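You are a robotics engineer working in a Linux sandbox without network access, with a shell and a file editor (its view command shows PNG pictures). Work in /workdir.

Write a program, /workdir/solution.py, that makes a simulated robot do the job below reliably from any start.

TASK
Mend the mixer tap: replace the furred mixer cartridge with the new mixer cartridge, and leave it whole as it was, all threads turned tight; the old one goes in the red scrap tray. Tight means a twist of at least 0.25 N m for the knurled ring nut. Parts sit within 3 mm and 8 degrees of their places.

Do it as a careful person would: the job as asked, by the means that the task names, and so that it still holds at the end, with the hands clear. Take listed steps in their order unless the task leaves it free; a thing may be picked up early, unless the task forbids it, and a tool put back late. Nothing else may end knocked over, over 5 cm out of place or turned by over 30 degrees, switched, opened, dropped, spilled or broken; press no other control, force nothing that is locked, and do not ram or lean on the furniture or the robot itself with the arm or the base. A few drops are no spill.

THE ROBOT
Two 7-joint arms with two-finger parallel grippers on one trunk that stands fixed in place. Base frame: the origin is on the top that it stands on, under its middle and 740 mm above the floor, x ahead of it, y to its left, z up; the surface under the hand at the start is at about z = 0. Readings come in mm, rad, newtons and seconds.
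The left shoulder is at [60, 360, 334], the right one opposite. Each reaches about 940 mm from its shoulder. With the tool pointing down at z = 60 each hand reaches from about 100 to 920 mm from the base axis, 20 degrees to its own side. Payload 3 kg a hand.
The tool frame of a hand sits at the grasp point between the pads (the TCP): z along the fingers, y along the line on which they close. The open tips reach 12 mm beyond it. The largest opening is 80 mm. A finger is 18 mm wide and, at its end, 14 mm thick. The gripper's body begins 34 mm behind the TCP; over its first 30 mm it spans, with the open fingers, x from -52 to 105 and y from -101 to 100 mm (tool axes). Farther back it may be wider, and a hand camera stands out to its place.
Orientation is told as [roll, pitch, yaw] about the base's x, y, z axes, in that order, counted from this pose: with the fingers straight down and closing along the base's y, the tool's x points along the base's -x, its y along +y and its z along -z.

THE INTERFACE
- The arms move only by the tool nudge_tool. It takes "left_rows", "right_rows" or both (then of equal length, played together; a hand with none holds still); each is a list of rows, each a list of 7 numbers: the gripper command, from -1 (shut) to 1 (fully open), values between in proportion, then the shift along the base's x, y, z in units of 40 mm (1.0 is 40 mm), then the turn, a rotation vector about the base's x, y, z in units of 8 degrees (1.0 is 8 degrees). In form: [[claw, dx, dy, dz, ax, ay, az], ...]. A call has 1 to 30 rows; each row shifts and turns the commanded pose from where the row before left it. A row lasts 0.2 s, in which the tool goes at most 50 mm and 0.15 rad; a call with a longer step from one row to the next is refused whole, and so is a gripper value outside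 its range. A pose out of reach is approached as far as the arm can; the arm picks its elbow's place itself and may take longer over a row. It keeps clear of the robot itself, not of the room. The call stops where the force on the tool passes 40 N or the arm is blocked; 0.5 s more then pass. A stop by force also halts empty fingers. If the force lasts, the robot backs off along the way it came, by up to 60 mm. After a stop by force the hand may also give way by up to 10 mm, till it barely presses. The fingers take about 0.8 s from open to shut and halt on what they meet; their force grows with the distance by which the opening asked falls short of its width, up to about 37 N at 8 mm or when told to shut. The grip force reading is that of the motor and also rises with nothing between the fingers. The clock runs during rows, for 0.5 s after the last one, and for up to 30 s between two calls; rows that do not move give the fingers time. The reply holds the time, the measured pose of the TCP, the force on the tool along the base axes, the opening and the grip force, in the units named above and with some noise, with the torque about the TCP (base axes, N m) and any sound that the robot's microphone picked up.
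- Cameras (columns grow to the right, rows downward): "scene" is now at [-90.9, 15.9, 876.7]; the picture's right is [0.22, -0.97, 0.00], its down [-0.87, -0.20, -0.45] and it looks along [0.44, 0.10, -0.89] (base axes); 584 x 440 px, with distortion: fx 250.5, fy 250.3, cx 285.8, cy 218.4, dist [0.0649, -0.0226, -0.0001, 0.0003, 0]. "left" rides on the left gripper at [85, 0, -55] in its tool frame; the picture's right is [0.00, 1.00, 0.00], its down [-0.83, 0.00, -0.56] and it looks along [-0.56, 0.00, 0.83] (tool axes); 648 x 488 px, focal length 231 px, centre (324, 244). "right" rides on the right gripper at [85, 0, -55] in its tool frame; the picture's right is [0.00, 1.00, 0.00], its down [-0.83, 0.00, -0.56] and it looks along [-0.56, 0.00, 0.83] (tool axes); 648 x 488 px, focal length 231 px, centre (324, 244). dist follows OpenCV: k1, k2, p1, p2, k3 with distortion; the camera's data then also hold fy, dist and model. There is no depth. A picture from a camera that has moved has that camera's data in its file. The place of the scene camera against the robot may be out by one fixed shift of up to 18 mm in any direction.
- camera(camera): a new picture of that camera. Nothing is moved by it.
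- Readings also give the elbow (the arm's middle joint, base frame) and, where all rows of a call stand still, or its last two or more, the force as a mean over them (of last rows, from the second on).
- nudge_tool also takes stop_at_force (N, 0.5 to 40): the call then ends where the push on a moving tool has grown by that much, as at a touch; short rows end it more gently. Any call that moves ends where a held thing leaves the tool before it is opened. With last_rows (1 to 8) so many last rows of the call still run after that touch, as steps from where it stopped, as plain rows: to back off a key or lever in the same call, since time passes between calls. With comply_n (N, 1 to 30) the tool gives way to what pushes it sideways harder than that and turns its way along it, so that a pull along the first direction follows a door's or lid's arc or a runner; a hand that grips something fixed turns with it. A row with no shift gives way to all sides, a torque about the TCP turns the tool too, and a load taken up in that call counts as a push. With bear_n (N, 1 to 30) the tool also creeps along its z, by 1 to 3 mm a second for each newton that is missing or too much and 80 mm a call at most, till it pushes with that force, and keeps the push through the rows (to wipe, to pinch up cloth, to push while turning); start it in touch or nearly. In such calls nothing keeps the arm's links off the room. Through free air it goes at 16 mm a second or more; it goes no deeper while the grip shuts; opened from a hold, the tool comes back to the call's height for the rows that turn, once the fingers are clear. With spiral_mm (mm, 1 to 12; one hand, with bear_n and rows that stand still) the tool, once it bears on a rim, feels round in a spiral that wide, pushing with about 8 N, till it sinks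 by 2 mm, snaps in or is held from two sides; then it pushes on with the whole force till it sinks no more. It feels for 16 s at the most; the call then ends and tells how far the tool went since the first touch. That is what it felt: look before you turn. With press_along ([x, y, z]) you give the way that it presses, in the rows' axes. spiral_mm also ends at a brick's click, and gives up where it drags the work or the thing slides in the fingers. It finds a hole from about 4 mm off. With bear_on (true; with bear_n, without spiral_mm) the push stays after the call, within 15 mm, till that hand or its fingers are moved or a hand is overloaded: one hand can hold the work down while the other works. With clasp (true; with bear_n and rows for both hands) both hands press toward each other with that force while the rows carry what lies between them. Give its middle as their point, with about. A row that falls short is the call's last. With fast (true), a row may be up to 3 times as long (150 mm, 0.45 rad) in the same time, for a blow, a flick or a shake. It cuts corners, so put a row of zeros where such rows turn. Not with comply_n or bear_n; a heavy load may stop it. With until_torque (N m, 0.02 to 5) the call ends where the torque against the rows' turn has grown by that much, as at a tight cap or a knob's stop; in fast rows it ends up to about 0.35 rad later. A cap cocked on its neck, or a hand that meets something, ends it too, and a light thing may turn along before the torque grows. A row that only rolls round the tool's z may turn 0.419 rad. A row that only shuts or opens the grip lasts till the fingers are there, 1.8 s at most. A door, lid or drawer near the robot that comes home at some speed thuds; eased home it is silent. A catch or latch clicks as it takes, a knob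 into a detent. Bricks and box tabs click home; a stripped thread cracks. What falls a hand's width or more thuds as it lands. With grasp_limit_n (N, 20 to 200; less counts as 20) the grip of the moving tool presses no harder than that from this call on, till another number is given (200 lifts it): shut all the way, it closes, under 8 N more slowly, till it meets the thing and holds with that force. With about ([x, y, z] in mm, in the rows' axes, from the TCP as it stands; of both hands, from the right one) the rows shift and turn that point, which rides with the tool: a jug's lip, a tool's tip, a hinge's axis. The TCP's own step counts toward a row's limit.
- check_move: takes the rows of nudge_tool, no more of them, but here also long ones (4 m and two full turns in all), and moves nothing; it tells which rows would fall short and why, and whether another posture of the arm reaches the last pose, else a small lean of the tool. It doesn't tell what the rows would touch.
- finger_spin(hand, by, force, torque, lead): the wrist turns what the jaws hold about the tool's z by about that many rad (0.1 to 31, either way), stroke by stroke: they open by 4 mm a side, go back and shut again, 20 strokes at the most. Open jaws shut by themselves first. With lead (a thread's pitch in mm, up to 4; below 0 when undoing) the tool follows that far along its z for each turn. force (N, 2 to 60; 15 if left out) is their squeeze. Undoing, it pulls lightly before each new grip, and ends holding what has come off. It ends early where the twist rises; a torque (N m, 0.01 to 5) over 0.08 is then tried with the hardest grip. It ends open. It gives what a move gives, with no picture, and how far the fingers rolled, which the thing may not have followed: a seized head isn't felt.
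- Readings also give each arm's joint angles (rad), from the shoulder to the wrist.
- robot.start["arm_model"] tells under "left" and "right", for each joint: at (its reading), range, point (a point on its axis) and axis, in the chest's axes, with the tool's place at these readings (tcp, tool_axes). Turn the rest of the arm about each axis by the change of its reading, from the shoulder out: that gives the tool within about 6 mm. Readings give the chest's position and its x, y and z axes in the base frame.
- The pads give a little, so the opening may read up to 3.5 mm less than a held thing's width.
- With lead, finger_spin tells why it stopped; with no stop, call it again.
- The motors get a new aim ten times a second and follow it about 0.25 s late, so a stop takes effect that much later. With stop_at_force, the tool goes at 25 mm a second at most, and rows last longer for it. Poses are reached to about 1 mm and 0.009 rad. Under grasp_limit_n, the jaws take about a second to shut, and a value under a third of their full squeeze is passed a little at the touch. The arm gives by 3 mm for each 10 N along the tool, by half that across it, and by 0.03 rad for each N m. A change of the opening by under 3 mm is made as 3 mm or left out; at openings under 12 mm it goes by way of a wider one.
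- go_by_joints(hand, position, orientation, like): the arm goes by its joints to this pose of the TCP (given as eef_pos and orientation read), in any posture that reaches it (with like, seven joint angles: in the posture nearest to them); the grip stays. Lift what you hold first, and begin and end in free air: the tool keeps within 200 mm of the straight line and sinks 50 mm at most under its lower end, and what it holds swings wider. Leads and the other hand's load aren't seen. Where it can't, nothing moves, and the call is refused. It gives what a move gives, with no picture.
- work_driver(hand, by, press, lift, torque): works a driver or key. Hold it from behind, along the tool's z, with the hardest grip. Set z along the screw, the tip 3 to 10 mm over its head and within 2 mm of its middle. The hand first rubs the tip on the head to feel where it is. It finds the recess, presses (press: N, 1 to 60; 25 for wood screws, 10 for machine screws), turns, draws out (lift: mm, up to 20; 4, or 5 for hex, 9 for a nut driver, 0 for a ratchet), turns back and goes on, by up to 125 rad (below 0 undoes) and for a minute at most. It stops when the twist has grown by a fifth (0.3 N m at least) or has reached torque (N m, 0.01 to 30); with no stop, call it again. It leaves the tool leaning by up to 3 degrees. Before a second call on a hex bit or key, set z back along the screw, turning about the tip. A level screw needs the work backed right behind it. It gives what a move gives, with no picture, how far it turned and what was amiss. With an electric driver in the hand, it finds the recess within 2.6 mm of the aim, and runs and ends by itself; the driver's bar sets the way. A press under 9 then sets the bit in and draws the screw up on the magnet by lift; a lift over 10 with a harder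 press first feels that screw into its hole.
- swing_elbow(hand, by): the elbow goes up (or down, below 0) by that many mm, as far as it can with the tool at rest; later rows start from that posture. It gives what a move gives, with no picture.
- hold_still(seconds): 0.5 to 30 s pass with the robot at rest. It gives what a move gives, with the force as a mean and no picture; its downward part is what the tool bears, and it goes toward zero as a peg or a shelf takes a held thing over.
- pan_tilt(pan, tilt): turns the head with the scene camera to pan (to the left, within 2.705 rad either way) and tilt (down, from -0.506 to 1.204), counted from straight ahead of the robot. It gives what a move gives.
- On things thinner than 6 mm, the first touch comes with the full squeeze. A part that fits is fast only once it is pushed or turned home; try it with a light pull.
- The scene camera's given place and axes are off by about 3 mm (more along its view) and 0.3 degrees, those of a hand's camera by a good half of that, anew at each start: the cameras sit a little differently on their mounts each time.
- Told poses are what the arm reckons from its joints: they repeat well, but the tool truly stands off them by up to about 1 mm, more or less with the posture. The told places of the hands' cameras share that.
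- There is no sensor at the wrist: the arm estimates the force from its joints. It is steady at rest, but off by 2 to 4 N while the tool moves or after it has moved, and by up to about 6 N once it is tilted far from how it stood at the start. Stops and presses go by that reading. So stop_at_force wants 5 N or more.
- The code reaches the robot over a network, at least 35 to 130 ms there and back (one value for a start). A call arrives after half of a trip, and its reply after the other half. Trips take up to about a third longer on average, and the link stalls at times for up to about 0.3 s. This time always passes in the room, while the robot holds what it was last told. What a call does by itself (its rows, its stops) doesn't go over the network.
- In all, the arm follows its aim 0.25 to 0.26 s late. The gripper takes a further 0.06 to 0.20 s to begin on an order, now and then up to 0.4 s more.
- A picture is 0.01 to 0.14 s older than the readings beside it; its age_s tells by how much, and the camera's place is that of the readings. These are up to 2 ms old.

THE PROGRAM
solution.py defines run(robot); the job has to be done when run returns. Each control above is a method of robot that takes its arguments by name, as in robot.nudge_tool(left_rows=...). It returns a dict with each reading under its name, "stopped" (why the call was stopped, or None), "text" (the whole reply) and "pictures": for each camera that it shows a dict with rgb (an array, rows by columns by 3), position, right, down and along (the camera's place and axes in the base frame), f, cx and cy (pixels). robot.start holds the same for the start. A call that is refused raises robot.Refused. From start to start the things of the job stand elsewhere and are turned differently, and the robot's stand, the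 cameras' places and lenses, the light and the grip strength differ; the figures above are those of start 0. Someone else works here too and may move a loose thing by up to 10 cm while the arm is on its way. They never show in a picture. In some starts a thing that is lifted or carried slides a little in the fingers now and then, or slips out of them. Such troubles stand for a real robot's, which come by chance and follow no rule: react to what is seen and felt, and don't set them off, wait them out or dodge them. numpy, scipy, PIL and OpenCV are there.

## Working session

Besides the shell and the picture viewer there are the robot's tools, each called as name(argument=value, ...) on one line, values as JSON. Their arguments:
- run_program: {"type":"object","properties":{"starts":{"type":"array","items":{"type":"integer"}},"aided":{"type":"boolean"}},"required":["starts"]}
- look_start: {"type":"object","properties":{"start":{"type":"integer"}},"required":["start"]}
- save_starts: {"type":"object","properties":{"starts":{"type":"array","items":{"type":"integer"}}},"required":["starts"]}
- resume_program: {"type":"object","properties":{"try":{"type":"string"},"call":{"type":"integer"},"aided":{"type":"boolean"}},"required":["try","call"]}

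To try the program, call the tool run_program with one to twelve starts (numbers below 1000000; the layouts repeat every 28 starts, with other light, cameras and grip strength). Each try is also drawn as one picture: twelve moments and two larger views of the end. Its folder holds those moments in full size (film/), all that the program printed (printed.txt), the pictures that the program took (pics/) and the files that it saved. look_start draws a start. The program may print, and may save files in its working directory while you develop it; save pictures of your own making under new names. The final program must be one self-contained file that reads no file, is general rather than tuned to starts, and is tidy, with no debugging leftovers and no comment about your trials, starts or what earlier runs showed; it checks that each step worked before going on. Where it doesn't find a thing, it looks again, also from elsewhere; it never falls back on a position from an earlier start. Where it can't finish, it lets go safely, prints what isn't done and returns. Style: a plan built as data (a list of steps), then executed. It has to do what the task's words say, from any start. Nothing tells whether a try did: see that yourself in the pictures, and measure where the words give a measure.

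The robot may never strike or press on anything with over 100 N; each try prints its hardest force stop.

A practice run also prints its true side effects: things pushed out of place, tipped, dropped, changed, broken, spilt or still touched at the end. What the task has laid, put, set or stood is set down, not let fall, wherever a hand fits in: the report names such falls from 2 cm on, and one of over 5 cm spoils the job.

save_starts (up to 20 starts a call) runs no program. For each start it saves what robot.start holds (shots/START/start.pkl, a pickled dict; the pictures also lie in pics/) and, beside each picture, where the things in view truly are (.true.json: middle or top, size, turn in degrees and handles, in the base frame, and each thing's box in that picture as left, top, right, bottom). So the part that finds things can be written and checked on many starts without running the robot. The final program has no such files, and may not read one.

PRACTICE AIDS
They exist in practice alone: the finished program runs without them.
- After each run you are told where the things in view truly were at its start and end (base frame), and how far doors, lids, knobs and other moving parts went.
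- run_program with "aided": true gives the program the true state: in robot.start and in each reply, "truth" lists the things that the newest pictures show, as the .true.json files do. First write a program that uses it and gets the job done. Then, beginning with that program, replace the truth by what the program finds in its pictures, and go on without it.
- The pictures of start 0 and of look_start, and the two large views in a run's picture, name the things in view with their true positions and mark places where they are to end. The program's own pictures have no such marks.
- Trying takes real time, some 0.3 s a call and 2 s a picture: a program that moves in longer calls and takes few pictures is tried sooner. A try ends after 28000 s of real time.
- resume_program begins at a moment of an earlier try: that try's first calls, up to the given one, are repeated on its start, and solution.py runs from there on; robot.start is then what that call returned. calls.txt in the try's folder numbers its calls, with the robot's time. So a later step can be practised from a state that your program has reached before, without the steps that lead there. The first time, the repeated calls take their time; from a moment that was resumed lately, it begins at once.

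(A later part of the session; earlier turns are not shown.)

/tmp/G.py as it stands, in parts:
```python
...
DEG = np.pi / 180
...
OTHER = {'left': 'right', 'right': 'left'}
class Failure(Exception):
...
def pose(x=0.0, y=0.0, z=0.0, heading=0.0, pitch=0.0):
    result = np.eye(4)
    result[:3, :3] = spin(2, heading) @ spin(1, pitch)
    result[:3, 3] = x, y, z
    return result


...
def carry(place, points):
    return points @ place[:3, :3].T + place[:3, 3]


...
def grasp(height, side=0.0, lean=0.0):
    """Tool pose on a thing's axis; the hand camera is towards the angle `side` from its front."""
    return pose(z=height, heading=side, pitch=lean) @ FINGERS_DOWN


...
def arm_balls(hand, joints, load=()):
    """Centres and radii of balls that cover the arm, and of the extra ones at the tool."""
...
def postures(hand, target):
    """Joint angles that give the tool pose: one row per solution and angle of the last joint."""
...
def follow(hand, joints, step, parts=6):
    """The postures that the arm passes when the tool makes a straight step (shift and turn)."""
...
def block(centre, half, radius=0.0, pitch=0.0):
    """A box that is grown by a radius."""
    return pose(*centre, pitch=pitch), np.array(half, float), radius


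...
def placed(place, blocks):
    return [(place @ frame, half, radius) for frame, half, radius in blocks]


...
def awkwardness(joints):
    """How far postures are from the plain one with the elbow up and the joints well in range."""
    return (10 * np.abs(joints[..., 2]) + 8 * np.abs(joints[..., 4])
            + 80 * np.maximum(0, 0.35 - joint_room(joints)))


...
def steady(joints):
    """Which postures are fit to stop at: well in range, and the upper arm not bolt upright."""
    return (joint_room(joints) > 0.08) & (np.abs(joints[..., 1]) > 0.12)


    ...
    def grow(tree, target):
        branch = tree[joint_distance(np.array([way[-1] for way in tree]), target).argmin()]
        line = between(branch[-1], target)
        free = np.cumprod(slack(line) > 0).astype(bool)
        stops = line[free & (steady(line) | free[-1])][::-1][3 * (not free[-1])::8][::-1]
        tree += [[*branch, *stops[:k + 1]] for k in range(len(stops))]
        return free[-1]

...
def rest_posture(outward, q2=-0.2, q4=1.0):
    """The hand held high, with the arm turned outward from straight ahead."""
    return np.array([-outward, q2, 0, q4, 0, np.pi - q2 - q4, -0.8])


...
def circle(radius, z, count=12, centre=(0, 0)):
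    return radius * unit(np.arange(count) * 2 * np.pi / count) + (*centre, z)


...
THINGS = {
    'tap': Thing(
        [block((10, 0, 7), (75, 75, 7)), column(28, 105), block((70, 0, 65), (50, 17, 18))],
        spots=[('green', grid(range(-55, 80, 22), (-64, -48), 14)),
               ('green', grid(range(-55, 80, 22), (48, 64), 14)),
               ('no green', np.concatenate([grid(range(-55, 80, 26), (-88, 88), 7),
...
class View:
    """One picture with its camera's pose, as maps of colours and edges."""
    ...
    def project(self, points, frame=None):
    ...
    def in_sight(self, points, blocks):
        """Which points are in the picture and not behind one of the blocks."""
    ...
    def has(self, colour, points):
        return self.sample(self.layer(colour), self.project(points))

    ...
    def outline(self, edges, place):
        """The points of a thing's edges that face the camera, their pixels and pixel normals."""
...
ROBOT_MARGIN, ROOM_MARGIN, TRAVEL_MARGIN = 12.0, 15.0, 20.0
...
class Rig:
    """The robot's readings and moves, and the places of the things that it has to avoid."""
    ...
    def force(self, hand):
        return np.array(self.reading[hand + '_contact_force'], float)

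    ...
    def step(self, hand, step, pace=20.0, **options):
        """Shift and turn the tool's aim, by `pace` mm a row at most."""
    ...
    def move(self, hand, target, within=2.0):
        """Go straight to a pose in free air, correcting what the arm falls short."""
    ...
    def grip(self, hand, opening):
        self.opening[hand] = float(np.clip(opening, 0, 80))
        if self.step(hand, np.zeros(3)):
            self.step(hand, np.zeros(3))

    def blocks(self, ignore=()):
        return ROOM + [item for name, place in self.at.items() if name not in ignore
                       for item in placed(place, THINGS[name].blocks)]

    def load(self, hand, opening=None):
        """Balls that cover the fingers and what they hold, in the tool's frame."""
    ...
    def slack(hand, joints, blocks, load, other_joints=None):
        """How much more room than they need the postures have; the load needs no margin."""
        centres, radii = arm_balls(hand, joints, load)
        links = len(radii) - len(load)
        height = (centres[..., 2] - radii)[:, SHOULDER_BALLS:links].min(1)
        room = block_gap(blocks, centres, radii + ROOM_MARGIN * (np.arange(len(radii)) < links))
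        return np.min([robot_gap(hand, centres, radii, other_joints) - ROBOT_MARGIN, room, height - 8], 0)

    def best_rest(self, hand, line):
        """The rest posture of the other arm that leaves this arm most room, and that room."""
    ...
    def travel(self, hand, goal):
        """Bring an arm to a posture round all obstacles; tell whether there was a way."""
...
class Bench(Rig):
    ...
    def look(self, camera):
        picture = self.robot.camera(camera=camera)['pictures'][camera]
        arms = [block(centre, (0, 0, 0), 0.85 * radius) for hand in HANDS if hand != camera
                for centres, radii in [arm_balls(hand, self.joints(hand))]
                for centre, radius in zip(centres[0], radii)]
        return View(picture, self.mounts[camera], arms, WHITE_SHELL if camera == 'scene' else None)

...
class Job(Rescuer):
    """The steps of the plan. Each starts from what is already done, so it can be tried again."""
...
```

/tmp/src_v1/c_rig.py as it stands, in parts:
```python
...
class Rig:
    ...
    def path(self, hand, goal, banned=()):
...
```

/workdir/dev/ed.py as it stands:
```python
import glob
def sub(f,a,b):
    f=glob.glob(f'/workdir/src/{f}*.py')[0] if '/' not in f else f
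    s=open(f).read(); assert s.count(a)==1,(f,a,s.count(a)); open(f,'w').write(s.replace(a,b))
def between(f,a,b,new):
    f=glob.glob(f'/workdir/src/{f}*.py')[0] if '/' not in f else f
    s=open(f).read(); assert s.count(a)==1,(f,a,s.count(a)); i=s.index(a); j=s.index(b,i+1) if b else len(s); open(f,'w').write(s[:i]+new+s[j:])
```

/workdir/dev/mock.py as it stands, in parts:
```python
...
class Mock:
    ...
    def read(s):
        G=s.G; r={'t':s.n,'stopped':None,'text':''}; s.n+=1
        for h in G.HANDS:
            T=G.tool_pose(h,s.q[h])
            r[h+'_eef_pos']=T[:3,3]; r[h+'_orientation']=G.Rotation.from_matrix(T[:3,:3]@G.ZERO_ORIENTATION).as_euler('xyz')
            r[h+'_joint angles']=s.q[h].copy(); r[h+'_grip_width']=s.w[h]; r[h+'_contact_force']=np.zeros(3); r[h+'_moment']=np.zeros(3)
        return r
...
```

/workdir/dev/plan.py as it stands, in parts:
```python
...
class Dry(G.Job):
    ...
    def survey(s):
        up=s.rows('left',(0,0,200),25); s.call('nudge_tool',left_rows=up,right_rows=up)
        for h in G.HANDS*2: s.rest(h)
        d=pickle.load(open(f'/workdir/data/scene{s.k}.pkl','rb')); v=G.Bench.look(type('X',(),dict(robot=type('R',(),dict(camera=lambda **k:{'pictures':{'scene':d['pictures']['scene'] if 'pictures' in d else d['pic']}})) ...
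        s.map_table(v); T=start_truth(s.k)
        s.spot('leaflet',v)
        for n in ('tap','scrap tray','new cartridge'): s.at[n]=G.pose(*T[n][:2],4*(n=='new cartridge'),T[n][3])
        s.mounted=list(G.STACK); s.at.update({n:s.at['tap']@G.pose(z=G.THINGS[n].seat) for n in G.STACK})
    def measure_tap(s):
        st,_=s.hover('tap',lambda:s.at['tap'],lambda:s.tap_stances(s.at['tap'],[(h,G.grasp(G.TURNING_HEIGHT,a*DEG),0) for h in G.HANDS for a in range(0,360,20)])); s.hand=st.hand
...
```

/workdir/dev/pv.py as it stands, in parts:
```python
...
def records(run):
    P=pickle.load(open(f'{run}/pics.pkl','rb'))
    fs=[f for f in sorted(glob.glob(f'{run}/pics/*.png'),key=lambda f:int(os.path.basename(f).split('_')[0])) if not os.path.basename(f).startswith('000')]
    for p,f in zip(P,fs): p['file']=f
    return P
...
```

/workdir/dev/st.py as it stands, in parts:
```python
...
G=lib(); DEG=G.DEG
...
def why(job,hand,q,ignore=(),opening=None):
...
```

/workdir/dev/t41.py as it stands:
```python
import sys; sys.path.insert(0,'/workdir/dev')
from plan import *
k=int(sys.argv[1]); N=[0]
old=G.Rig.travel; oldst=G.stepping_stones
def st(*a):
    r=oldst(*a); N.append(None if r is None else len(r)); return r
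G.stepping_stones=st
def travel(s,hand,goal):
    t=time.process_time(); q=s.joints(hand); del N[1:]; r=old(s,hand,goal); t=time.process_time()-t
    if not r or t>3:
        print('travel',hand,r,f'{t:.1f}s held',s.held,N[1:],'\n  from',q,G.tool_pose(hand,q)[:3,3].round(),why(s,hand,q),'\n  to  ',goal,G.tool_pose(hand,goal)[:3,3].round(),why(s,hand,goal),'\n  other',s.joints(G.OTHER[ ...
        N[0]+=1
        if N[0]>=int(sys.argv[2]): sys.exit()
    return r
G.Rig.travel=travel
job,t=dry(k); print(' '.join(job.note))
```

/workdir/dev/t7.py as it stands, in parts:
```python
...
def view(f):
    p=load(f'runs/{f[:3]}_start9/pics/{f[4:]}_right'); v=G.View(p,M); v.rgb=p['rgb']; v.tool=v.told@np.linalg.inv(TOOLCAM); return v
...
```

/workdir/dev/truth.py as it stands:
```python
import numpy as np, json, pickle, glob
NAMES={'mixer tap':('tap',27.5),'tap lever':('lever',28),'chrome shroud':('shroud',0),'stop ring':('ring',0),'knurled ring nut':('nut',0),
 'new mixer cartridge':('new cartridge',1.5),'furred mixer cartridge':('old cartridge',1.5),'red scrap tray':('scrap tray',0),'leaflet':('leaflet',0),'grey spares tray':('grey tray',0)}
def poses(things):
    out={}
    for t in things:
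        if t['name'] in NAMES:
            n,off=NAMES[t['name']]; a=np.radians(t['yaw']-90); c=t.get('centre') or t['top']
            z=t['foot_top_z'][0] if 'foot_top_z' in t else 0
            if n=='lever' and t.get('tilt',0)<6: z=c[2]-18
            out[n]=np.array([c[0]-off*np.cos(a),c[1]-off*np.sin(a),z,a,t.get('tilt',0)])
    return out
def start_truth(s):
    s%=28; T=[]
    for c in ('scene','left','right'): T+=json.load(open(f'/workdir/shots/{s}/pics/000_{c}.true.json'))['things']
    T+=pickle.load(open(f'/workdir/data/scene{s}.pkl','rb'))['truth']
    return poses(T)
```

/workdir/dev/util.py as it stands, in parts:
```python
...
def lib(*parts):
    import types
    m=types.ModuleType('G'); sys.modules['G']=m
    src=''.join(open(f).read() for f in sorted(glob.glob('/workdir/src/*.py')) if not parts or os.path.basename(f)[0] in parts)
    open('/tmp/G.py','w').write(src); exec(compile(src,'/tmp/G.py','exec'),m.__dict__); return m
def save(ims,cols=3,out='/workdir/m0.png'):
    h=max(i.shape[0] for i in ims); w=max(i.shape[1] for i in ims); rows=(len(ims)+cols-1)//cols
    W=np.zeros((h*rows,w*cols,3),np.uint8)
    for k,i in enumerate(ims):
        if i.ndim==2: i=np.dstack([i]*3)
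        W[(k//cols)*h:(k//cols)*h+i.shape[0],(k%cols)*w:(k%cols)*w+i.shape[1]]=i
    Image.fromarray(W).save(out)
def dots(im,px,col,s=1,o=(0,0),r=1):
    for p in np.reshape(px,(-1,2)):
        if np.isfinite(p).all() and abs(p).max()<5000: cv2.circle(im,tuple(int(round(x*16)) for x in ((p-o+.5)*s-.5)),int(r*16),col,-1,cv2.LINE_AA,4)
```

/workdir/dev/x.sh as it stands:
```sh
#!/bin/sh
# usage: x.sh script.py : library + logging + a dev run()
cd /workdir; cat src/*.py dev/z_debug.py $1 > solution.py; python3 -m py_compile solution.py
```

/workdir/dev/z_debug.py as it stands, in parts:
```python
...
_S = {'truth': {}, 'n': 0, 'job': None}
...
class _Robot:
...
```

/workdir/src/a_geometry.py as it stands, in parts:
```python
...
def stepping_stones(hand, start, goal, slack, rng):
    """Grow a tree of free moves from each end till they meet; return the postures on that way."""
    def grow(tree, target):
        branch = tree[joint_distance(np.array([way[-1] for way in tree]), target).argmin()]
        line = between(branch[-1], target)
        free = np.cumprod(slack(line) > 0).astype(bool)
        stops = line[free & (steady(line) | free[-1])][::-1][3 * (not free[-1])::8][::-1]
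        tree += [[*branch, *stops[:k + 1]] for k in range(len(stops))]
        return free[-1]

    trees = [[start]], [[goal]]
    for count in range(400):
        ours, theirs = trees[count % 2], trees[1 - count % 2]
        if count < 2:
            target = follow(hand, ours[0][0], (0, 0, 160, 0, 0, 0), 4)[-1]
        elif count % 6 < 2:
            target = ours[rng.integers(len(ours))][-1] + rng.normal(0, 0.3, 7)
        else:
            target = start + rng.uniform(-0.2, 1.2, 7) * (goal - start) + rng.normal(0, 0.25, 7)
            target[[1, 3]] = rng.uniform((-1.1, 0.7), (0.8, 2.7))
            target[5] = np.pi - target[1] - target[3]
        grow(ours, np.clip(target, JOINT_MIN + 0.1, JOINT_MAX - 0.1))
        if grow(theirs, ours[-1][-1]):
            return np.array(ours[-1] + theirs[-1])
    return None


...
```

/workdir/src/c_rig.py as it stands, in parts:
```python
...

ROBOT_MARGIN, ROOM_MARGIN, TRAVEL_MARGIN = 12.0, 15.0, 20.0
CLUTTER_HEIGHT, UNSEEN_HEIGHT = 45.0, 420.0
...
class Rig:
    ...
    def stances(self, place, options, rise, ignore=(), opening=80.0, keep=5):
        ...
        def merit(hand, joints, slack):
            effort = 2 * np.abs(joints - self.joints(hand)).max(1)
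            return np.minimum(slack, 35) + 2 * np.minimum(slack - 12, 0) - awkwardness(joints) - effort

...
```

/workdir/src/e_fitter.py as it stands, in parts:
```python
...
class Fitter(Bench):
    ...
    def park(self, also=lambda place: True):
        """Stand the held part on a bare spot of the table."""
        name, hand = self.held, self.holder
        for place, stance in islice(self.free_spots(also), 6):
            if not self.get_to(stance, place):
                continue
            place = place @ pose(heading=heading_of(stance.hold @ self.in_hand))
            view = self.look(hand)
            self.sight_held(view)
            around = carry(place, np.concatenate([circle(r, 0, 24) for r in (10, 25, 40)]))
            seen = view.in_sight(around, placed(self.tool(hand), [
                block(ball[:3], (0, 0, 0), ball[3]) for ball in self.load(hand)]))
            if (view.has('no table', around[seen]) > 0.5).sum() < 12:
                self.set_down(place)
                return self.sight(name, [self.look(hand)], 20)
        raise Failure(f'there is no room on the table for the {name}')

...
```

```bash
cd /workdir && export OMP_NUM_THREADS=1 OPENBLAS_NUM_THREADS=1 && cat > /tmp/e.py <<'E'
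import sys; sys.path.insert(0,'/workdir/dev')
from ed import *
sub('a_',"free & (steady(line) | free[-1])]","free & steady(line)]")
between('a_',"            target = start + rng.uniform(-0.2, 1.2, 7)","        grow(ours, np.clip","""            target = start + rng.uniform(-0.2, 1.2, 7) * (goal - start) + rng.normal(0, 0.25, 7)
            target[[1, 3]] = rng.uniform((-1.1, 0.7), (0.8, 2.7))
            target[5] = np.pi - target[1] - target[3]
            if count % 6 < 4:
                target[:6] = rest_posture(rng.uniform(-2.7, 2.7), target[1] / 2 - 0.5, target[3])[:6]
""")
E
python3 /tmp/e.py; python3 dev/t41.py 18 6 & python3 dev/t41.py 4 6 > /tmp/o18; wait; cat /tmp/o18
```

```text
travel left True 9.0s held None [54] 
  from [-1.18  0.76  2.02  2.88 -0.91  0.9  -1.12] [230.  84. 181.] leaflet75/3 foot80/0 lever80/0 new cartridge80/0 
  to   [-0.03 -0.99  1.88  1.96  1.1   1.11  1.41] [-193. -180.  139.] leaflet68/37 foot80/0 lever80/0 new cartridge80/0 
  other [-1.92 -0.2   0.    1.    0.    2.34 -0.8 ]
travel left True 3.7s held None [39] 
  from [-0.03 -0.99  1.88  1.96  1.1   1.11  1.41] [-193. -180.  139.] leaflet68/37 foot80/0 lever80/0 new cartridge80/0 
  to   [ 0.29  1.34  1.5   2.2  -1.13  1.04 -0.72] [ -58. -173.  180.] arm40/0 trunk45/25 post50/32 leaflet60/7 
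  other [-0.87  0.25  0.    0.7   0.    2.19 -0.8 ]
travel left False 5.7s held None [None] 
  from [ 0.29  1.34  1.5   2.2  -1.13  1.04 -0.72] [ -58. -173.  180.] arm40/0 trunk45/25 post50/32 leaflet60/7 
  to   [-0.13 -0.62  1.95  2.11  0.75  0.92  0.4 ] [-118. -176.  181.] trunk41/21 foot80/0 leaflet80/0 lever80/0 
  other [-0.87  0.25  0.    0.7   0.    2.19 -0.8 ]
travel left True 7.5s held None [42] 
  from [ 0.29  1.34  1.5   2.2  -1.13  1.04 -0.72] [ -58. -173.  180.] arm1/0 trunk45/25 post50/32 leaflet60/7 
  to   [-0.13 -0.62  1.95  2.11  0.75  0.92  0.4 ] [-118. -176.  181.] trunk41/21 arm69/0 foot80/0 leaflet80/0 
  other [-1.92 -0.2   0.    1.    0.    2.34 -0.8 ]
travel left True 4.1s held new cartridge [37] 
  from [-0.2  -0.68  2.05  2.11  0.82  0.86  0.36] [-118. -176.  141.] trunk48/21 arm64/0 foot77/51 leaflet80/0 
  to   [-0.01  0.54  1.59  2.37 -0.7   0.92  1.39] [  70. -127.  215.] tap30/51 trunk48/46 arm50/0 leaflet77/7 
  other [-1.92 -0.2   0.    1.    0.    2.34 -0.8 ]
| l9 | l13 l31 @260,-130 | l11 l27 @420,30 | l12 l30 @400,130 | l139 l32 @520,130 | l9 l-3 @230,84 | l60 l45L25 [15s] | l2 l7j [19s] | l31 l10j | l141 128deg | l36 l10j | l33 l10j | l37 l9j | |
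travel left False 6.1s held None [None] 
  from [-1.37  0.6   2.23  2.91 -0.71  0.76 -1.29] [232.  88. 181.] foot80/0 leaflet80/0 lever80/0 new cartridge80/0 
  to   [ 1.39  0.77  0.66  1.45 -0.35  1.51 -2.82] [-133. -231.  180.] trunk47/20 arm53/0 foot57/50 post60/36 
  other [-0.35  0.25  0.    0.7   0.    2.19 -0.8 ]
travel left False 6.1s held None [None] 
  from [-1.37  0.6   2.23  2.91 -0.71  0.76 -1.29] [232.  88. 181.] foot80/0 leaflet80/0 lever80/0 new cartridge80/0 
  to   [ 1.39  0.77  0.66  1.45 -0.35  1.51 -2.82] [-133. -231.  180.] arm2/0 trunk47/20 foot57/50 post60/36 
  other [-1.92 -0.2   0.    1.    0.    2.34 -0.8 ]
travel left True 3.7s held None [37] 
  from [-1.37  0.6   2.23  2.91 -0.71  0.76 -1.29] [232.  88. 181.] foot80/0 leaflet80/0 lever80/0 new cartridge80/0 
  to   [-0.12 -0.92  1.97  1.92  1.01  1.05  1.71] [-191. -196.  139.] leaflet71/37 foot80/0 lever80/0 new cartridge80/0 
  other [-1.92 -0.2   0.    1.    0.    2.34 -0.8 ]
travel left True 11.9s held None [62] 
  from [-0.12 -0.92  1.97  1.92  1.01  1.05  1.71] [-191. -196.  139.] leaflet71/37 foot80/0 lever80/0 new cartridge80/0 
  to   [ 0.48  0.8   1.26  2.15 -0.44  0.82 -1.37] [ -62. -185.  180.] arm25/0 trunk49/25 post51/32 foot62/48 
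  other [-1.05  0.25  0.    0.7   0.    2.19 -0.8 ]
travel left True 6.7s held None [44] 
  from [ 0.48  0.8   1.26  2.15 -0.44  0.82 -1.37] [ -62. -185.  180.] arm25/0 trunk49/25 post51/32 foot62/48 
  to   [-0.1  -0.65  1.92  2.11  0.78  0.94  0.64] [-120. -173.  181.] trunk45/27 foot80/0 leaflet80/0 lever80/0 
  other [-1.05  0.25  0.    0.7   0.    2.19 -0.8 ]
travel left True 3.7s held new cartridge [37] 
  from [-0.17 -0.7   2.02  2.12  0.86  0.88  0.6 ] [-120. -173.  141.] trunk53/27 foot80/0 leaflet80/0 lever80/0 
  to   [-0.59  0.33  2.    2.56 -0.44  0.77  0.92] [118. -73. 215.] tap30/51 trunk60/51 foot80/0 leaflet80/0 
  other [-1.05  0.25  0.    0.7   0.    2.19 -0.8 ]
```

```bash
cd /workdir && export OMP_NUM_THREADS=1 OPENBLAS_NUM_THREADS=1 && timeout 578 python3 dev/plan.py 4 11 0 10 22 13 14 15 16 19 20 21 23 24 25 26 27
```

```text
4: 72s | l7| l11 l19 @320,-50| l9 l30 @400,30| l9 l32 @400,130| l137 l27 @500,170| l8 l-6 @232,88| l62L25! l59 l36L25 [31s]| l5 l3j| l24 l2| l136 128deg| l37 l-2| l38 l7| l30 l8||
11: 87s | l29| l35 l27 @340,-30| l34 l23 @400,50| l34 l33 @440,130| l162 l32 @540,170| l26L15 l15L15 @233,126 [42s]| r62 l62L25! l51 [24s]| l13 l31j| l43 l33| l162 128deg| l50 l33| l40 l33| l45 l32||
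0: 54s | r28| r34 r33 @440,-170| r34 r32 @580,-290| r34 r20 @300,230| r161 r30j @560,-170| r40 r17 @223,-54| r73L25 l11L25| r-28L30 r27L30| r43 r19j| r162 128deg| r34 r30| r50 r33| r50 r33||
10: 38s | r29| r35 r27 @380,-70| r34 r31 @500,-130| r34 r28 @400,-170| r162 r31 @540,-210| r40 r13 @198,-59| r83 r50| r-11L15 r29L15| r49 r31j| r163 128deg| r45 r33| r50 r31| r44 r34||
22: 25s | l30| l34 l33 @620,190| l34 l33 @580,-170| l33 l21 @640,-90| l161 l20 @380,90| l48 l28 @440,272| l91 r87| l47 l33| l41 l29| l162 128deg| l40 l33| l50 l33| l50 l33||
13: 42s | r29| r34 r33 @420,-170| r34 r25 @440,-270| r34 r33 @520,-230| r162 r32 @580,-330| r29 r-12j @248,-119| r89 r56| r16 r33| r48 r32| r162 128deg| r50 r33| r43 r33| r49 r33||
14: 40s | r29| r33 r24 @420,-130| r34 r33 @540,-130| r34 r11 @440,-10| r162 r4 @260,290| r45 r25 @280,-52| r71 l28L25| r-24L30 r25L30j| r27 r31| r162 128deg| r29 r31| r51 r33| r44 r32||
15: 38s | r28| r34 r22 @400,-110| r34 r22 @460,-190| r34 r33j @540,-150| r161 r15 @300,150| r48 r31 @219,10| r74L25 r25| r-31L30 r25L30| r20 r18| r162 128deg| r50 r32j| r42 r33| r39 r33||
16: 2s | r14| FAIL take the lever off: no arm can get there
19: 30s | r28| r34 r21 @340,230| r32 r26 @400,-190| r31 r15 @300,90| r161 r31j @520,-170| r43 r20 @235,-45| r70L25 r38| r-36L30 r-5L30| r38 r18j| r162 128deg| r29 r33| r42 r33| r38 r31||
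20: 35s | r29| r33 r33j @540,-210| r33 r18 @360,-170| r34 r32 @560,-370| r161 r32j @700,-230| r42 r19 @234,-51| r85| r18 r33| r50 r33j| r162 128deg| r50 r32j| r34 r31| r50 r33j||
21: 32s | r29| r34 r27 @400,-30| r34 r32 @460,-130| r34 r25 @400,-190| r162 r30 @560,-150| r42 r18 @237,-58| r76 r30| r-6L30 r26L30| r46 r30| r163 128deg| r42 r33| r47 r33| r47 r26||
23: 44s | r28| r33 r33 @460,-90| r34 r28 @520,-170| r34 r26 @400,-170| r162 r30 @600,-130| r44 r22 @279,-65| r81 l31L25| r-7L15 r29L15| r48 r29j| r162 128deg| r41 r26| r45 r33| r51 r33||
24: 28s | r29| r34 r19 @360,-150| r34 r11 @260,270| r34 r21 @480,-150| r162 r33 @540,-250| r43 r19 @223,-44| r80 l29L25| r0L30 r27L30| r47 r32| r162 128deg| r38 r33| r28 r33| r37 r32||
25: 29s | r28| r34 r28 @460,-50| r34 r26 @400,-170| r34 r33 @500,-150| r162 r32 @560,-250| r46 r25 @278,-49| r76 l34L25| r-21L15 r29L15| r49 r32| r162 128deg| r51 r33| r43 r31| r48 r28||
26: 36s | r28| r34 r18 @300,170| r34 r25 @440,-70| r34 r28 @360,-110| r161 r29 @480,-150| r41 r20 @206,-28| r72 r26| r-30L30 r26L30j [15s]| r32 r8| r162 128deg| r40 r33| r42 r33| r36 r33||
27: 62s | r29| r33 r24 @420,-250| r34 r31j @520,-310| r33 r33j @640,-290| r161 r32 @580,-450| r19L15 r3L15 @231,-135 [31s]| r90 r46| r-7L15 r30L15| r48 r32j| r162 128deg| r50 r33j| r49 r31j| r41 r33||
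```

```bash
cd /workdir && export OMP_NUM_THREADS=1 OPENBLAS_NUM_THREADS=1 && cat > dev/t43.py <<'E'
import sys; sys.path.insert(0,'/workdir/dev')
from plan import *
k=int(sys.argv[1])
m=Mock(G,k); m.check_move=lambda **k:{'text':''}; job=Dry(m); job.k=k; job.note=[]
job.survey(); job.measure_tap(); print('hand',job.hand)
hand=job.hand; ig=('tap',*G.STACK)
for side in (0,20,38,90,142,160,180,200,218,270,322,340):
  for lean in (0,):
    T=job.at['lever']@G.grasp(17,side*DEG,lean*DEG); q=G.postures(hand,T)
    if not len(q): print(side,'--'); continue
    s=job.slack(hand,q,job.blocks(ig),job.load(hand,72)); mer=np.minimum(s,35)+2*np.minimum(s-12,0)-G.awkwardness(q); b=q[mer.argmax()]
    line=G.follow(hand,b,(0,0,66,0,0,0),4); r,g=job.best_rest(hand,line); m.q[G.OTHER[hand]]=r; job.reading=m.read()
    print(side,lean,f'{s[mer.argmax()]:.0f} {mer.max():.0f} rest {g:.0f}',r[:2],why(job,hand,line,ig,72))
E
python3 dev/t43.py 16
```

```text
hand right
0 0 -11 -58 rest -26 [-1.75  0.25] arm-14/0 post1/36 foot23/47 trunk50/23
20 0 -1 -26 rest -16 [-1.75  0.25] arm-4/0 post11/36 foot30/47 trunk50/23
38 0 17 17 rest -4 [-1.75  0.25] arm8/0 post29/36 foot40/47 trunk51/23
90 0 34 34 rest 23 [-1.75  0.25] arm35/0 foot46/49 trunk50/23 post54/44
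142 0 8 -1 rest -5 [-2.09  0.25] arm7/0 post20/32 foot21/49 trunk50/23
160 0 -7 -45 rest -21 [-2.09  0.25] arm-9/0 post5/32 foot20/49 trunk52/23
180 0 -11 -58 rest -31 [-2.09  0.25] arm-19/0 post1/32 foot23/49 trunk51/23
200 0 -1 -26 rest -14 [-1.57 -0.2 ] arm-2/0 post11/32 foot30/49 trunk51/23
218 0 17 17 rest -4 [-1.75 -0.2 ] arm8/0 post29/32 foot40/49 trunk50/23
270 0 -17 -89 rest -34 [-1.75 -0.2 ] arm-22/0 post-5/46 foot40/46 leaflet80/0
322 0 8 -1 rest -5 [-2.09 -0.2 ] arm7/0 post20/36 foot21/47 trunk51/23
340 0 -7 -45 rest -21 [-2.09 -0.2 ] arm-9/0 post5/36 foot20/47 trunk50/23
```

```bash
cd /workdir && ls runs | tail -8; grep -n "park\|PIC\|FAILED\|set_down\|approach" runs/030_start0/log.txt | cut -c1-110 | sed -n '/park/,$p' | tail -22; grep -v "      fit" runs/030_start4/log.txt | cut -c1-150 | tail -12
```

```text
028_start7
029_start7
030_start0
030_start1
030_start15
030_start23
030_start4
030_start7
462:    approach left side -30 lean 45 merit -4 at [80.0 -110.0 0.0 h0.0 t0.0] 0.9s
463:#259 PIC left tap(161,160,0,h-165,t0) new c(79,-113,71,h-210,t0) lever(400,-110,0,h-120,t0) nut(259,311,0,
482:    approach left side 120 lean 45 merit -22 at [160.0 -210.0 0.0 h0.0 t0.0] 2.0s
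483:#273 PIC left tap(161,160,0,h-165,t0) new c(160,-209,71,h-60,t0) lever(400,-110,0,h-120,t0) nut(259,311,0,
500:    approach left side 90 lean 45 merit -29 at [100.0 -170.0 0.0 h0.0 t0.0] 14.8s
501:#285 PIC left tap(161,160,0,h-165,t0) new c(102,-170,71,h-90,t0) lever(400,-110,0,h-120,t0) nut(259,311,0,
516:    approach left side -150 lean 45 merit -174 at [0.0 170.0 0.0 h0.0 t0.0] 36.1s
517:#295 PIC left tap(161,160,0,h-165,t0) new c(-1,171,71,h30,t0) ring(280,250,0,h90,t0) lever(400,-110,0,h-12
523:>> set_down
529:#301 PIC left tap(161,160,0,h-165,t0) new c(-3,169,0,h30,t0) ring(280,250,0,h90,t0) lever(400,-110,0,h-120
546:    approach right side 10 lean 0 merit 57 at [-2.0 169.1 0.0 h31.4 t0.0] 28.1s
547:#314 PIC right tap(161,160,0,h-165,t0) new c(-3,169,0,h30,t0) ring(280,250,0,h90,t0) lever(400,-110,0,h-12
567:    approach right side 90 lean 15 merit -43 at [-2.3 168.6 0.0 h30.7 t0.0] 11.3s
568:#330 PIC right tap(161,160,0,h-165,t0) new c(-3,169,0,h30,t0) ring(280,250,0,h90,t0) lever(400,-110,0,h-12
574:#332 PIC right tap(161,160,0,h-165,t0) new c(-3,169,0,h30,t0) ring(280,250,0,h90,t0) lever(400,-110,0,h-12
589:FAILED Failure('no arm can get there') ['install:1573', 'put_on:1436', 'hover:1270', 'approach:1018']
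595:FAILED Failure('no arm can get there') ['install:1573', 'put_on:1436', 'hover:1270', 'approach:1018']
596:>> park
604:FAILED Failure('no arm can get there') ['install:1573', 'put_on:1436', 'hover:1270', 'approach:1018']
605:>> park
613:FAILED Failure('no arm can get there') ['install:1573', 'put_on:1436', 'hover:1270', 'approach:1018']
614:>> park
#559 nudge l g72 d[  0.   0. -72.] r[0. 0. 0.] n18 stop_at_force=9 -> t1046.4 p[320.4 -71.   55.3] o[  -0.06   -0.11 -115.62] F[-0.1  0.8  1. ] M-0.04
#560 PIC left tap(115,-69,0,h-49,t0) new c(115,-69,75,h-49,t0) lever(377,-17,0,h60,t0) shrou(115,-69,93,h-48,t0) scrap(232,88,0,h-70,t0)
FAILED Failure('the lever is not to be seen') ['install:1572', 'fetch:1407', 'pick_up:1324', 'line_up:1286', 'sight:1128']
#561 nudge l g72 d[ 0.   0.  74.7] r[0. 0. 0.] n4  -> t1048.0 p[319.9 -71.  130.2] o[  -0.06   -0.11 -115.62] F[ 2.1 -1.6  0.3] M-0.17 w71.7  
#562 PIC left tap(115,-69,0,h-49,t0) new c(115,-69,75,h-49,t0) ring(115,-69,127,h-51,t0) lever(377,-17,0,h60,t0) shrou(115,-69,93,h-48,t0) old c(233,8
#563 go_by l  -> t1051.2 p[629.7 279.  325. ] o[  0.29   0.17 -61.48] F[ 1.5  0.2 -0.4] M-0.12 w71.7 q[ 0.16  0.09 -0.02  1.98 -0.01  1.07 -0.93] 
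#564 go_by l  -> t1053.5 p[397.7 760.4 576.6] o[-0.11  0.29  0.23] F[0.7 0.2 0.4] M-0.07 w71.7 q[-0.77 -0.05 -0.1   1.5  -0.01  1.7  -0.86] 
#565 go_by l  -> t1055.1 p[180.9 799.8 672.6] o[ 0.23  0.06 26.41] F[1.  0.3 1.5] M-0.09 w71.7 q[-1.27 -0.12 -0.03  1.3  -0.01  1.96 -0.84] 
#566 go_by l  -> t1056.8 p[-50.7 662.8 779.2] o[ 0.   -0.23 64.17] F[ 1.2 -0.5  0. ] M-0.03 w71.7 q[-1.83 -0.21 -0.07  1.01 -0.02  2.34 -0.78] 
#567 go_by r  -> t1058.7 p[ -51.5 -664.2  779.4] o[  0.11   0.   -64.29] F[-2.1  0.6  0.2] M-0.1 w79.9 q[-1.84 -0.2  -0.06  1.   -0.01  2.34 -0.78] 
#568 pan_t l  -> t1059.8 p[-50.6 663.7 779.5] o[ 0.    0.   64.11] F[-0.4  0.3 -0.3] M-0.14 w71.7  
#569 PIC scene tap(115,-69,0,h-49,t0) new c(115,-69,75,h-49,t0) ring(115,-69,127,h-51,t0) lever(377,-17,0,h60,t0) shrou(115,-69,93,h-48,t0) old c(233,
```

```bash
cd /workdir && python3 - <<'E'
import sys; sys.path.insert(0,'dev')
from pv import *
G=lib(); ims=[]
P=records('runs/030_start0')
for n in (259,273):
    p=[p for p in P if p['n']==n][0]; d=load(p['file']); v=G.View(d,p['mount']); im=d['rgb'].copy()
    pl=p['tool']@p['in_hand']; pl=G.pose(*pl[:2,3]); a=G.carry(pl,np.concatenate([G.circle(r,0,24) for r in (10,25,40)]))
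    b=v.has('no table',a)>.5; dots(im,v.project(a[b]),(255,0,0)); dots(im,v.project(a[~b]),(0,255,0)); ims.append(im)
P=records('runs/030_start4')
for n in (550,560):
    p=[p for p in P if p['n']>=n][0]; d=load(p['file']); v=G.View(d,p['mount']); im=d['rgb'].copy(); dots(im,v.outline(G.THINGS['lever'].edges,p['at']['lever'])[1],(255,0,0)); ims.append(im); print(p['n'],p['at']['lever'][:3,3])
save(ims,2)
E
grep -n "lever" runs/030_start4/log.txt | grep "sight" | tail -4 | cut -c1-200; grep -B12 -m1 "lever is not" runs/030_start4/log.txt | cut -c1-170
```

```text
553 [319.94111669 -70.81304555   0.        ]
560 [319.82150639 -70.97346798   0.        ]
84:    sight_held in hand [ 1.93  0.21 15.36] ERR lever: 0.2 1.3 0.5 -4.3 tilt 2 2.6s
97:    sight [319.9 -70.8 0.0 h64.5 t0.0] moved 2.4 ERR lever: 0.2 1.4 0.0 0.5 tilt 0 1.0s
976:    sight [319.8 -71.0 0.0 h65.9 t0.0] moved 0.7 ERR lever: 0.1 1.2 0.0 1.9 tilt 0 4.2s
982:FAILED Failure('the lever is not to be seen') ['install:1572', 'fetch:1407', 'pick_up:1324', 'line_up:1286', 'sight:1128']
#558 PIC left tap(115,-69,0,h-49,t0) new c(115,-69,75,h-49,t0) ring(115,-69,127,h-51,t0) lever(320,-72,0,h64,t0) shrou(115,-69,93,h-48,t0) old c(233,88,4,h-70,t0) scrap(2
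      search [319.9 -71.4 0.0 h63.7 t0.0] s0.91
      fit [319.9 -70.8 0.0 h64.5 t0.0] -> [319.8 -71.0 0.0 h65.9 t0.0] q0.51 
      fit [319.9 -71.4 0.0 h63.7 t0.0] -> [319.9 -70.9 0.0 h62.6 t0.0] q0.50 
      fit [319.9 -71.4 0.0 h59.7 t0.0] -> [319.9 -70.9 0.0 h61.5 t0.0] q0.50 
      fit [319.9 -71.4 0.0 h67.7 t0.0] -> [319.8 -71.0 0.0 h65.9 t0.0] q0.52 
    sight [319.8 -71.0 0.0 h65.9 t0.0] moved 0.7 ERR lever: 0.1 1.2 0.0 1.9 tilt 0 4.2s
#559 nudge l g72 d[  0.   0. -72.] r[0. 0. 0.] n18 stop_at_force=9 -> t1046.4 p[320.4 -71.   55.3] o[  -0.06   -0.11 -115.62] F[-0.1  0.8  1. ] M-0.04 w71.7  
#560 PIC left tap(115,-69,0,h-49,t0) new c(115,-69,75,h-49,t0) lever(377,-17,0,h60,t0) shrou(115,-69,93,h-48,t0) scrap(232,88,0,h-70,t0)
      fit [319.8 -71.0 0.0 h65.9 t0.0] -> [319.8 -71.0 0.0 h65.9 t0.0] q0.00 
      fit [319.8 -71.0 0.0 h61.9 t0.0] -> [319.8 -71.0 0.0 h61.9 t0.0] q0.00 
      fit [319.8 -71.0 0.0 h69.9 t0.0] -> [319.8 -71.0 0.0 h69.9 t0.0] q0.00 
FAILED Failure('the lever is not to be seen') ['install:1572', 'fetch:1407', 'pick_up:1324', 'line_up:1286', 'sight:1128']
```

View /workdir/m0.png

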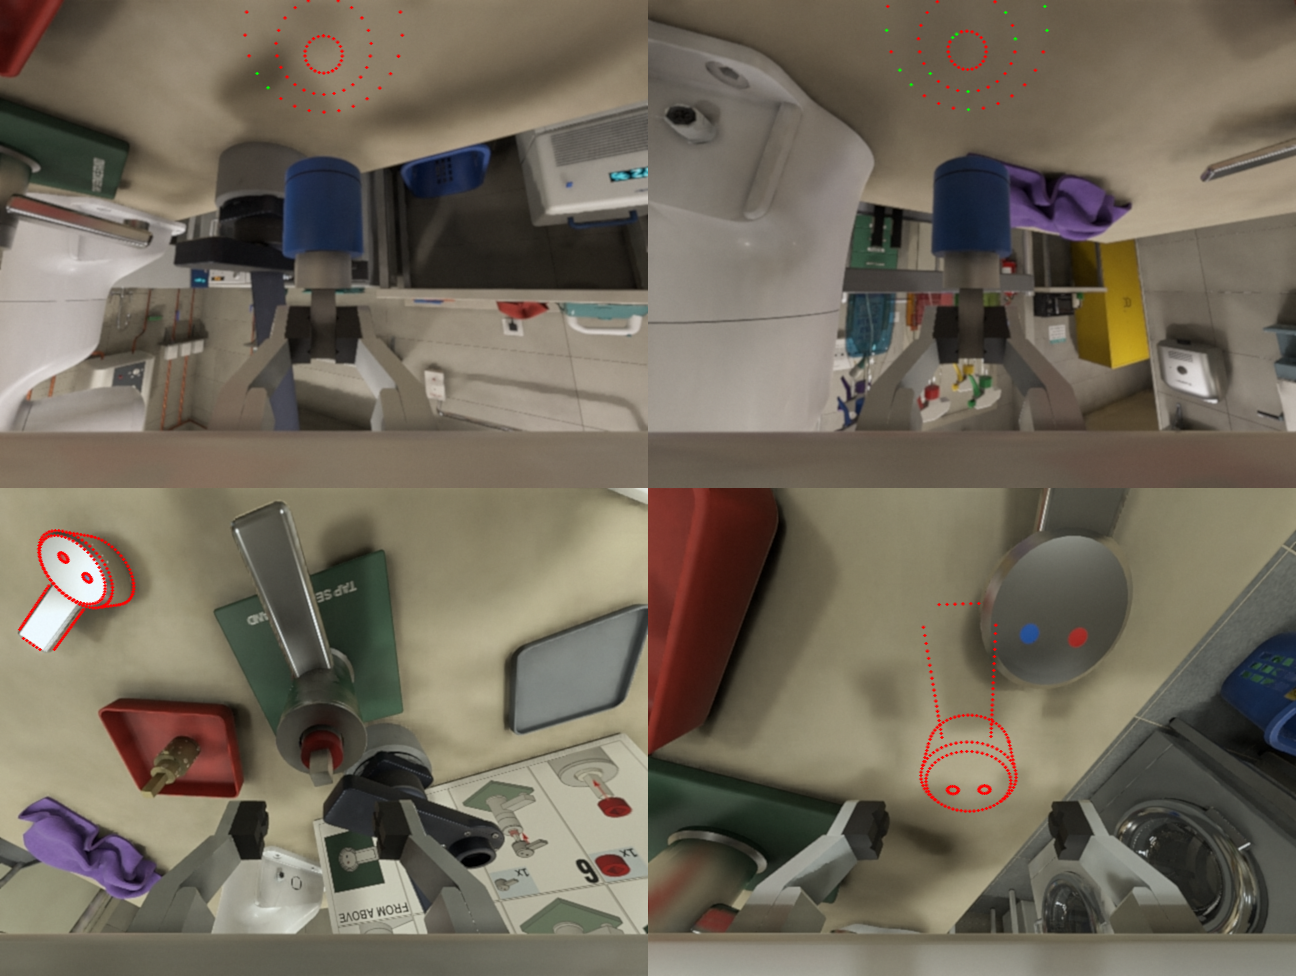

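```bash
cd /workdir && export OMP_NUM_THREADS=1 OPENBLAS_NUM_THREADS=1 && cat > dev/t44.py <<'E'
import sys; sys.path.insert(0,'dev')
from pv import *
G=lib()
def clutter(p,name,pl,held):
    v=G.View(load(p['file']),p['mount']); a=G.carry(G.pose(*pl[:2,3]),np.concatenate([G.circle(r,0,2*r) for r in range(3,42,3)]))
    half=G.THINGS[name].width/2 if held else 36
    balls=[(0,s*(half+o),z,r) for s in (1,-1) for o,z,r in ((7,1,10),(22,-20,16))]
    if held: c=np.array(G.THINGS[name].balls); balls+=list(np.c_[G.carry(p['in_hand'],c[:,:3]),c[:,3]])
    seen=v.in_sight(a,G.placed(p['tool'],[G.block(b[:3],(0,0,0),b[3]) for b in balls]))
    e=np.abs(v.has('edges',a[seen])); return seen.mean(),(e>.8).sum()/len(a),(e>.9).sum()/len(a)
for run in sorted(glob.glob('runs/030*')+glob.glob('runs/025*')):
    P=records(run); out=[]
    for a,b in zip(P,P[1:]):
        if a['held'] and a['tool'] is not None and b['tool'] is not None:
            pl=a['tool']@a['in_hand']
            if 50<pl[2,3]<95 and not b['held'] and a['held'] in b['at'] and b['at'][a['held']][2,3]<2:
                out.append(a['held'][:3]+' %.1f:%.2f/%.2f'%clutter(a,a['held'],pl,1)+' >%.2f/%.2f'%clutter(b,a['held'],pl,0)[1:])
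    print(run[5:],' | '.join(out))
E
python3 dev/t44.py
```

```text
025_start10 
025_start13 
025_start14 
025_start15 
025_start21 
025_start22 
025_start23 
025_start24 
025_start25 
025_start27 
025_start7 
025_start8 
030_start0 lev 0.5:0.01/0.00 >0.23/0.16 | rin 1.0:0.00/0.00 >0.11/0.09 | shr 0.5:0.00/0.00 >0.22/0.16 | nut 0.7:0.00/0.00 >0.30/0.22 | new 0.8:0.00/0.00 >0.13/0.08
030_start1 lev 0.7:0.03/0.00 >0.21/0.14 | rin 1.0:0.00/0.00 >0.11/0.08 | shr 0.5:0.00/0.00 >0.22/0.17 | nut 0.6:0.00/0.00 >0.26/0.21 | new 0.0:0.00/0.00 >0.25/0.20
030_start15 lev 0.7:0.00/0.00 >0.15/0.10 | rin 1.0:0.01/0.00 >0.11/0.10 | shr 0.5:0.00/0.00 >0.22/0.17 | nut 0.7:0.00/0.00 >0.29/0.23 | nut 0.7:0.00/0.00 >0.29/0.21
030_start23 lev 0.7:0.00/0.00 >0.15/0.12 | rin 1.0:0.00/0.00 >0.11/0.08 | shr 0.5:0.00/0.00 >0.16/0.11 | nut 0.7:0.00/0.00 >0.26/0.19
030_start4 lev 0.4:0.00/0.00 >0.27/0.17 | rin 1.0:0.00/0.00 >0.12/0.10 | shr 0.5:0.00/0.00 >0.18/0.14 | nut 0.7:0.00/0.00 >0.25/0.18 | new 0.6:0.00/0.00 >0.22/0.18 | nut 0.7:0.00/0.00 >0.27/0.21 | shr 0.5:0.00/0.00 >0.18/0.13
030_start7 lev 0.7:0.00/0.00 >0.15/0.10 | rin 1.0:0.00/0.00 >0.10/0.08 | shr 0.4:0.00/0.00 >0.19/0.14 | nut 0.7:0.00/0.00 >0.25/0.18
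```

```bash
cd /workdir && export OMP_NUM_THREADS=1 OPENBLAS_NUM_THREADS=1 && cat > /tmp/e.py <<'E'
import sys; sys.path.insert(0,'/workdir/dev')
from ed import *
sub('e_',"np.concatenate([circle(r, 0, 24) for r in (10, 25, 40)]))","np.concatenate([circle(r, 0, 2 * r) for r in range(3, 42, 3)]))")
sub('e_',"if (view.has('no table', around[seen]) > 0.5).sum() < 12:","if np.mean(seen & (np.abs(view.has('edges', around)) > 0.9)) < 0.03:")
sub('c_',"ROBOT_MARGIN, ROOM_MARGIN, TRAVEL_MARGIN = 12.0, 15.0, 20.0","ROBOT_MARGIN, ROOM_MARGIN, TRAVEL_MARGIN = 4.0, 15.0, 20.0")
sub('c_',"np.minimum(slack, 35) + 2 * np.minimum(slack - 12, 0)","np.minimum(slack, 35) + 2 * np.minimum(slack - 16, 0)")
E
python3 /tmp/e.py; cat > dev/t45.py <<'E'
import sys; sys.path.insert(0,'/workdir/dev')
from st import *
# hands facing each other along y; roll of the camera about y
def tool(hand,p,roll,back=0):
    s=1 if hand=='right' else -1
    z=np.array([0,s,0.]); x=np.array([np.sin(roll),0,np.cos(roll)]); T=np.eye(4); T[:3,:3]=np.c_[x,np.cross(z,x),z]; T[:3,3]=np.array(p)-back*z; return T
for p in ((400,0,480),(480,0,450),(560,0,450),(480,0,550)):
    row=[]
    for roll in range(0,360,45):
        q=G.postures('right',tool('right',p,roll*DEG))
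        if not len(q): row.append('--'); continue
        s=G.Rig.slack('right',q,[],np.zeros((0,4))); C,R=G.arm_balls('right',q); low=(C[...,2]-R)[:,G.SHOULDER_BALLS:].min(1)
        m=np.minimum(s,35)-G.awkwardness(q); k=m.argmax(); row.append(f'{roll}:{m[k]:.0f}/z{low[k]:.0f}')
        if p[0]==480 and p[2]==450: print(roll,q[k])
    print(p,*row)
E
python3 dev/t45.py; timeout 300 python3 dev/plan.py 16
```

```text
(400, 0, 480) 0:21/z321 45:19/z304 90:22/z314 135:22/z314 180:22/z314 225:22/z314 270:22/z314 315:22/z314
0 [ 2.1  -1.38 -1.3   2.5   0.28  0.08  1.63]
45 [ 0.22 -0.19  0.18  2.38  1.84  1.27  1.7 ]
90 [ 2.1  -1.37 -1.3   2.5   0.29  0.08 -3.1 ]
135 [ 2.1  -1.38 -1.3   2.5   0.27  0.08 -2.3 ]
180 [ 2.1  -1.38 -1.3   2.5   0.29  0.08 -1.52]
225 [ 0.45 -0.19 -0.03  2.38  1.82  1.23 -1.45]
270 [ 2.1  -1.38 -1.3   2.5   0.28  0.08  0.05]
315 [ 2.1  -1.37 -1.29  2.5   0.3   0.08  0.83]
(480, 0, 450) 0:20/z306 45:19/z366 90:20/z307 135:20/z305 180:20/z306 225:20/z364 270:20/z306 315:20/z307
(560, 0, 450) 0:20/z297 45:10/z366 90:20/z299 135:20/z301 180:20/z299 225:20/z300 270:20/z298 315:20/z300
(480, 0, 550) 0:20/z352 45:21/z321 90:23/z331 135:23/z331 180:23/z331 225:23/z332 270:23/z331 315:23/z332
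16: 49s | r22| r-22 r23 @360,-130| r29 r13 @280,190| r27 r20j @260,310| r140 r33 @500,-190| r38 r22 @223,-31| r73L25 l13L25| l-41L45 l26L45j @580,-70 r-9 r26j [17s]| r44 r21| r149 96deg| r32 r20| r34 r28| r23 r-3||
```

```bash
cd /workdir && cat > dev/x_meet.py <<'E'
def run(robot):
    R=_Robot(robot); job=Job(R); _S['job']=job; job.survey()
    def tool(hand,p,roll,back=0):
        s=1 if hand=='right' else -1
        z=np.array([0,s,0.]); x=np.array([np.sin(roll),0,np.cos(roll)]); T=np.eye(4); T[:3,:3]=np.c_[x,np.cross(z,x),z]; T[:3,3]=np.array(p)-back*z; return T
    def go(hand,T):
        q=postures(hand,T); q=q[np.argmin(awkwardness(q)+20*np.abs(q[:,1]+.2))]; print(hand,job.travel(hand,q),q); job.move(hand,T)
    P=(450,0,480)
    job.grip('right',48); job.grip('left',72)
    go('right',tool('right',P,-45*DEG)); go('left',tool('left',P,45*DEG,150))
    for k in range(14):
        rows=job.rows('left',(0,-10,0),20)
        txt=robot.check_move(left_rows=rows)['text']
        st=job.step('left',(0,-10,0),stop_at_force=10)
        print(k,txt[:100].replace('\n',' '),job.tool('left')[:3,3]-job.tool('right')[:3,3],job.force('left'),st)
        if k in (5,10,13): job.look('left'); job.look('right')
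    job.step('left',(0,140,0))
E
./dev/x.sh dev/x_meet.py
```

```text
(no output)
```

run_program(starts=[7], aided=true)

```text
start 7: the program ran to its end; ended at 55 s after 51 calls; force stops 0; side effects: none; picture: runs/031_start7/film.png
truly, at the start (base frame, mm): mixer tap middle [120.0, 180.0, 53.0], turned -88.0 degrees; new mixer cartridge middle [256.0, 405.0, 44.0], turned -79.0 degrees; tap lever middle [119.0, 180.0, 150.0], turned -88.0 degrees; chrome shroud middle [147.0, 181.0, 109.0], turned -88.0 degrees; red scrap tray top [202.0, -49.0, 4.0], turned -61.0 degrees; leaflet middle [477.0, 200.0, 133.0], turned -96.0 degrees; grey spares tray middle [258.0, 405.0, 6.0], turned -79.0 degrees
truly, at the end (base frame, mm): mixer tap middle [120.0, 180.0, 53.0], turned -88.0 degrees; new mixer cartridge middle [256.0, 405.0, 44.0], turned -79.0 degrees; tap lever middle [119.0, 180.0, 150.0], turned -88.0 degrees; chrome shroud middle [147.0, 181.0, 109.0], turned -88.0 degrees; red scrap tray top [202.0, -49.0, 4.0], turned -61.0 degrees; leaflet middle [477.0, 200.0, 133.0], turned -96.0 degrees
right True [ 0.63 -0.32 -0.16  2.43  1.79  1.14  0.18]
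left True [ 0.72 -0.54 -0.6   2.55  1.41  1.26  1.83]
0 every row is in reach [ -0.5 140.1   0.3] [-1.6 -1.7 -0.1] None
1 every row is in reach [ -0.4 130.    0.4] [-0.9 -1.4  0.4] None
2 every row is in reach [ -0.5 119.3   0.2] [-0.9 -1.6  0.3] None
3 every row is in reach [ -0.7 109.5   0.2] [-2.  -1.4  0.3] None
4 every row is in reach [ -0.3 100.1   0. ] [-1.3 -1.6  0.3] None
5 every row is in reach [-0.5 89.2  0.1] [-0.9 -1.7 -0.4] None
6 every row is in reach [-0.1 79.7  0.3] [-0.9 -0.8  0. ] None
7 every row is in reach [-0.5 69.8 -0.1] [-1.2 -0.4 -0.2] None
8 every row is in reach [-0.8 59.7  0. ] [-0.7 -1.3 -0.5] None
9 every row is in reach [-0.4 50.4  0. ] [-0.8 -1.6  0. ] None
10 every row is in reach [-0.7 40.  -0.3] [-1.2 -1.9  0.3] None
11 every row is in reach [-0.2 29.9 -0.1] [-1.5 -2.5 -0.2] None
12 every row is in reach [-1.1 19.1  0. ] [-1.  -1.8 -0.7] None
13 every row is in reach [-0.1 10.   0.1] [-1.6 -2.4 -1.1] None
```

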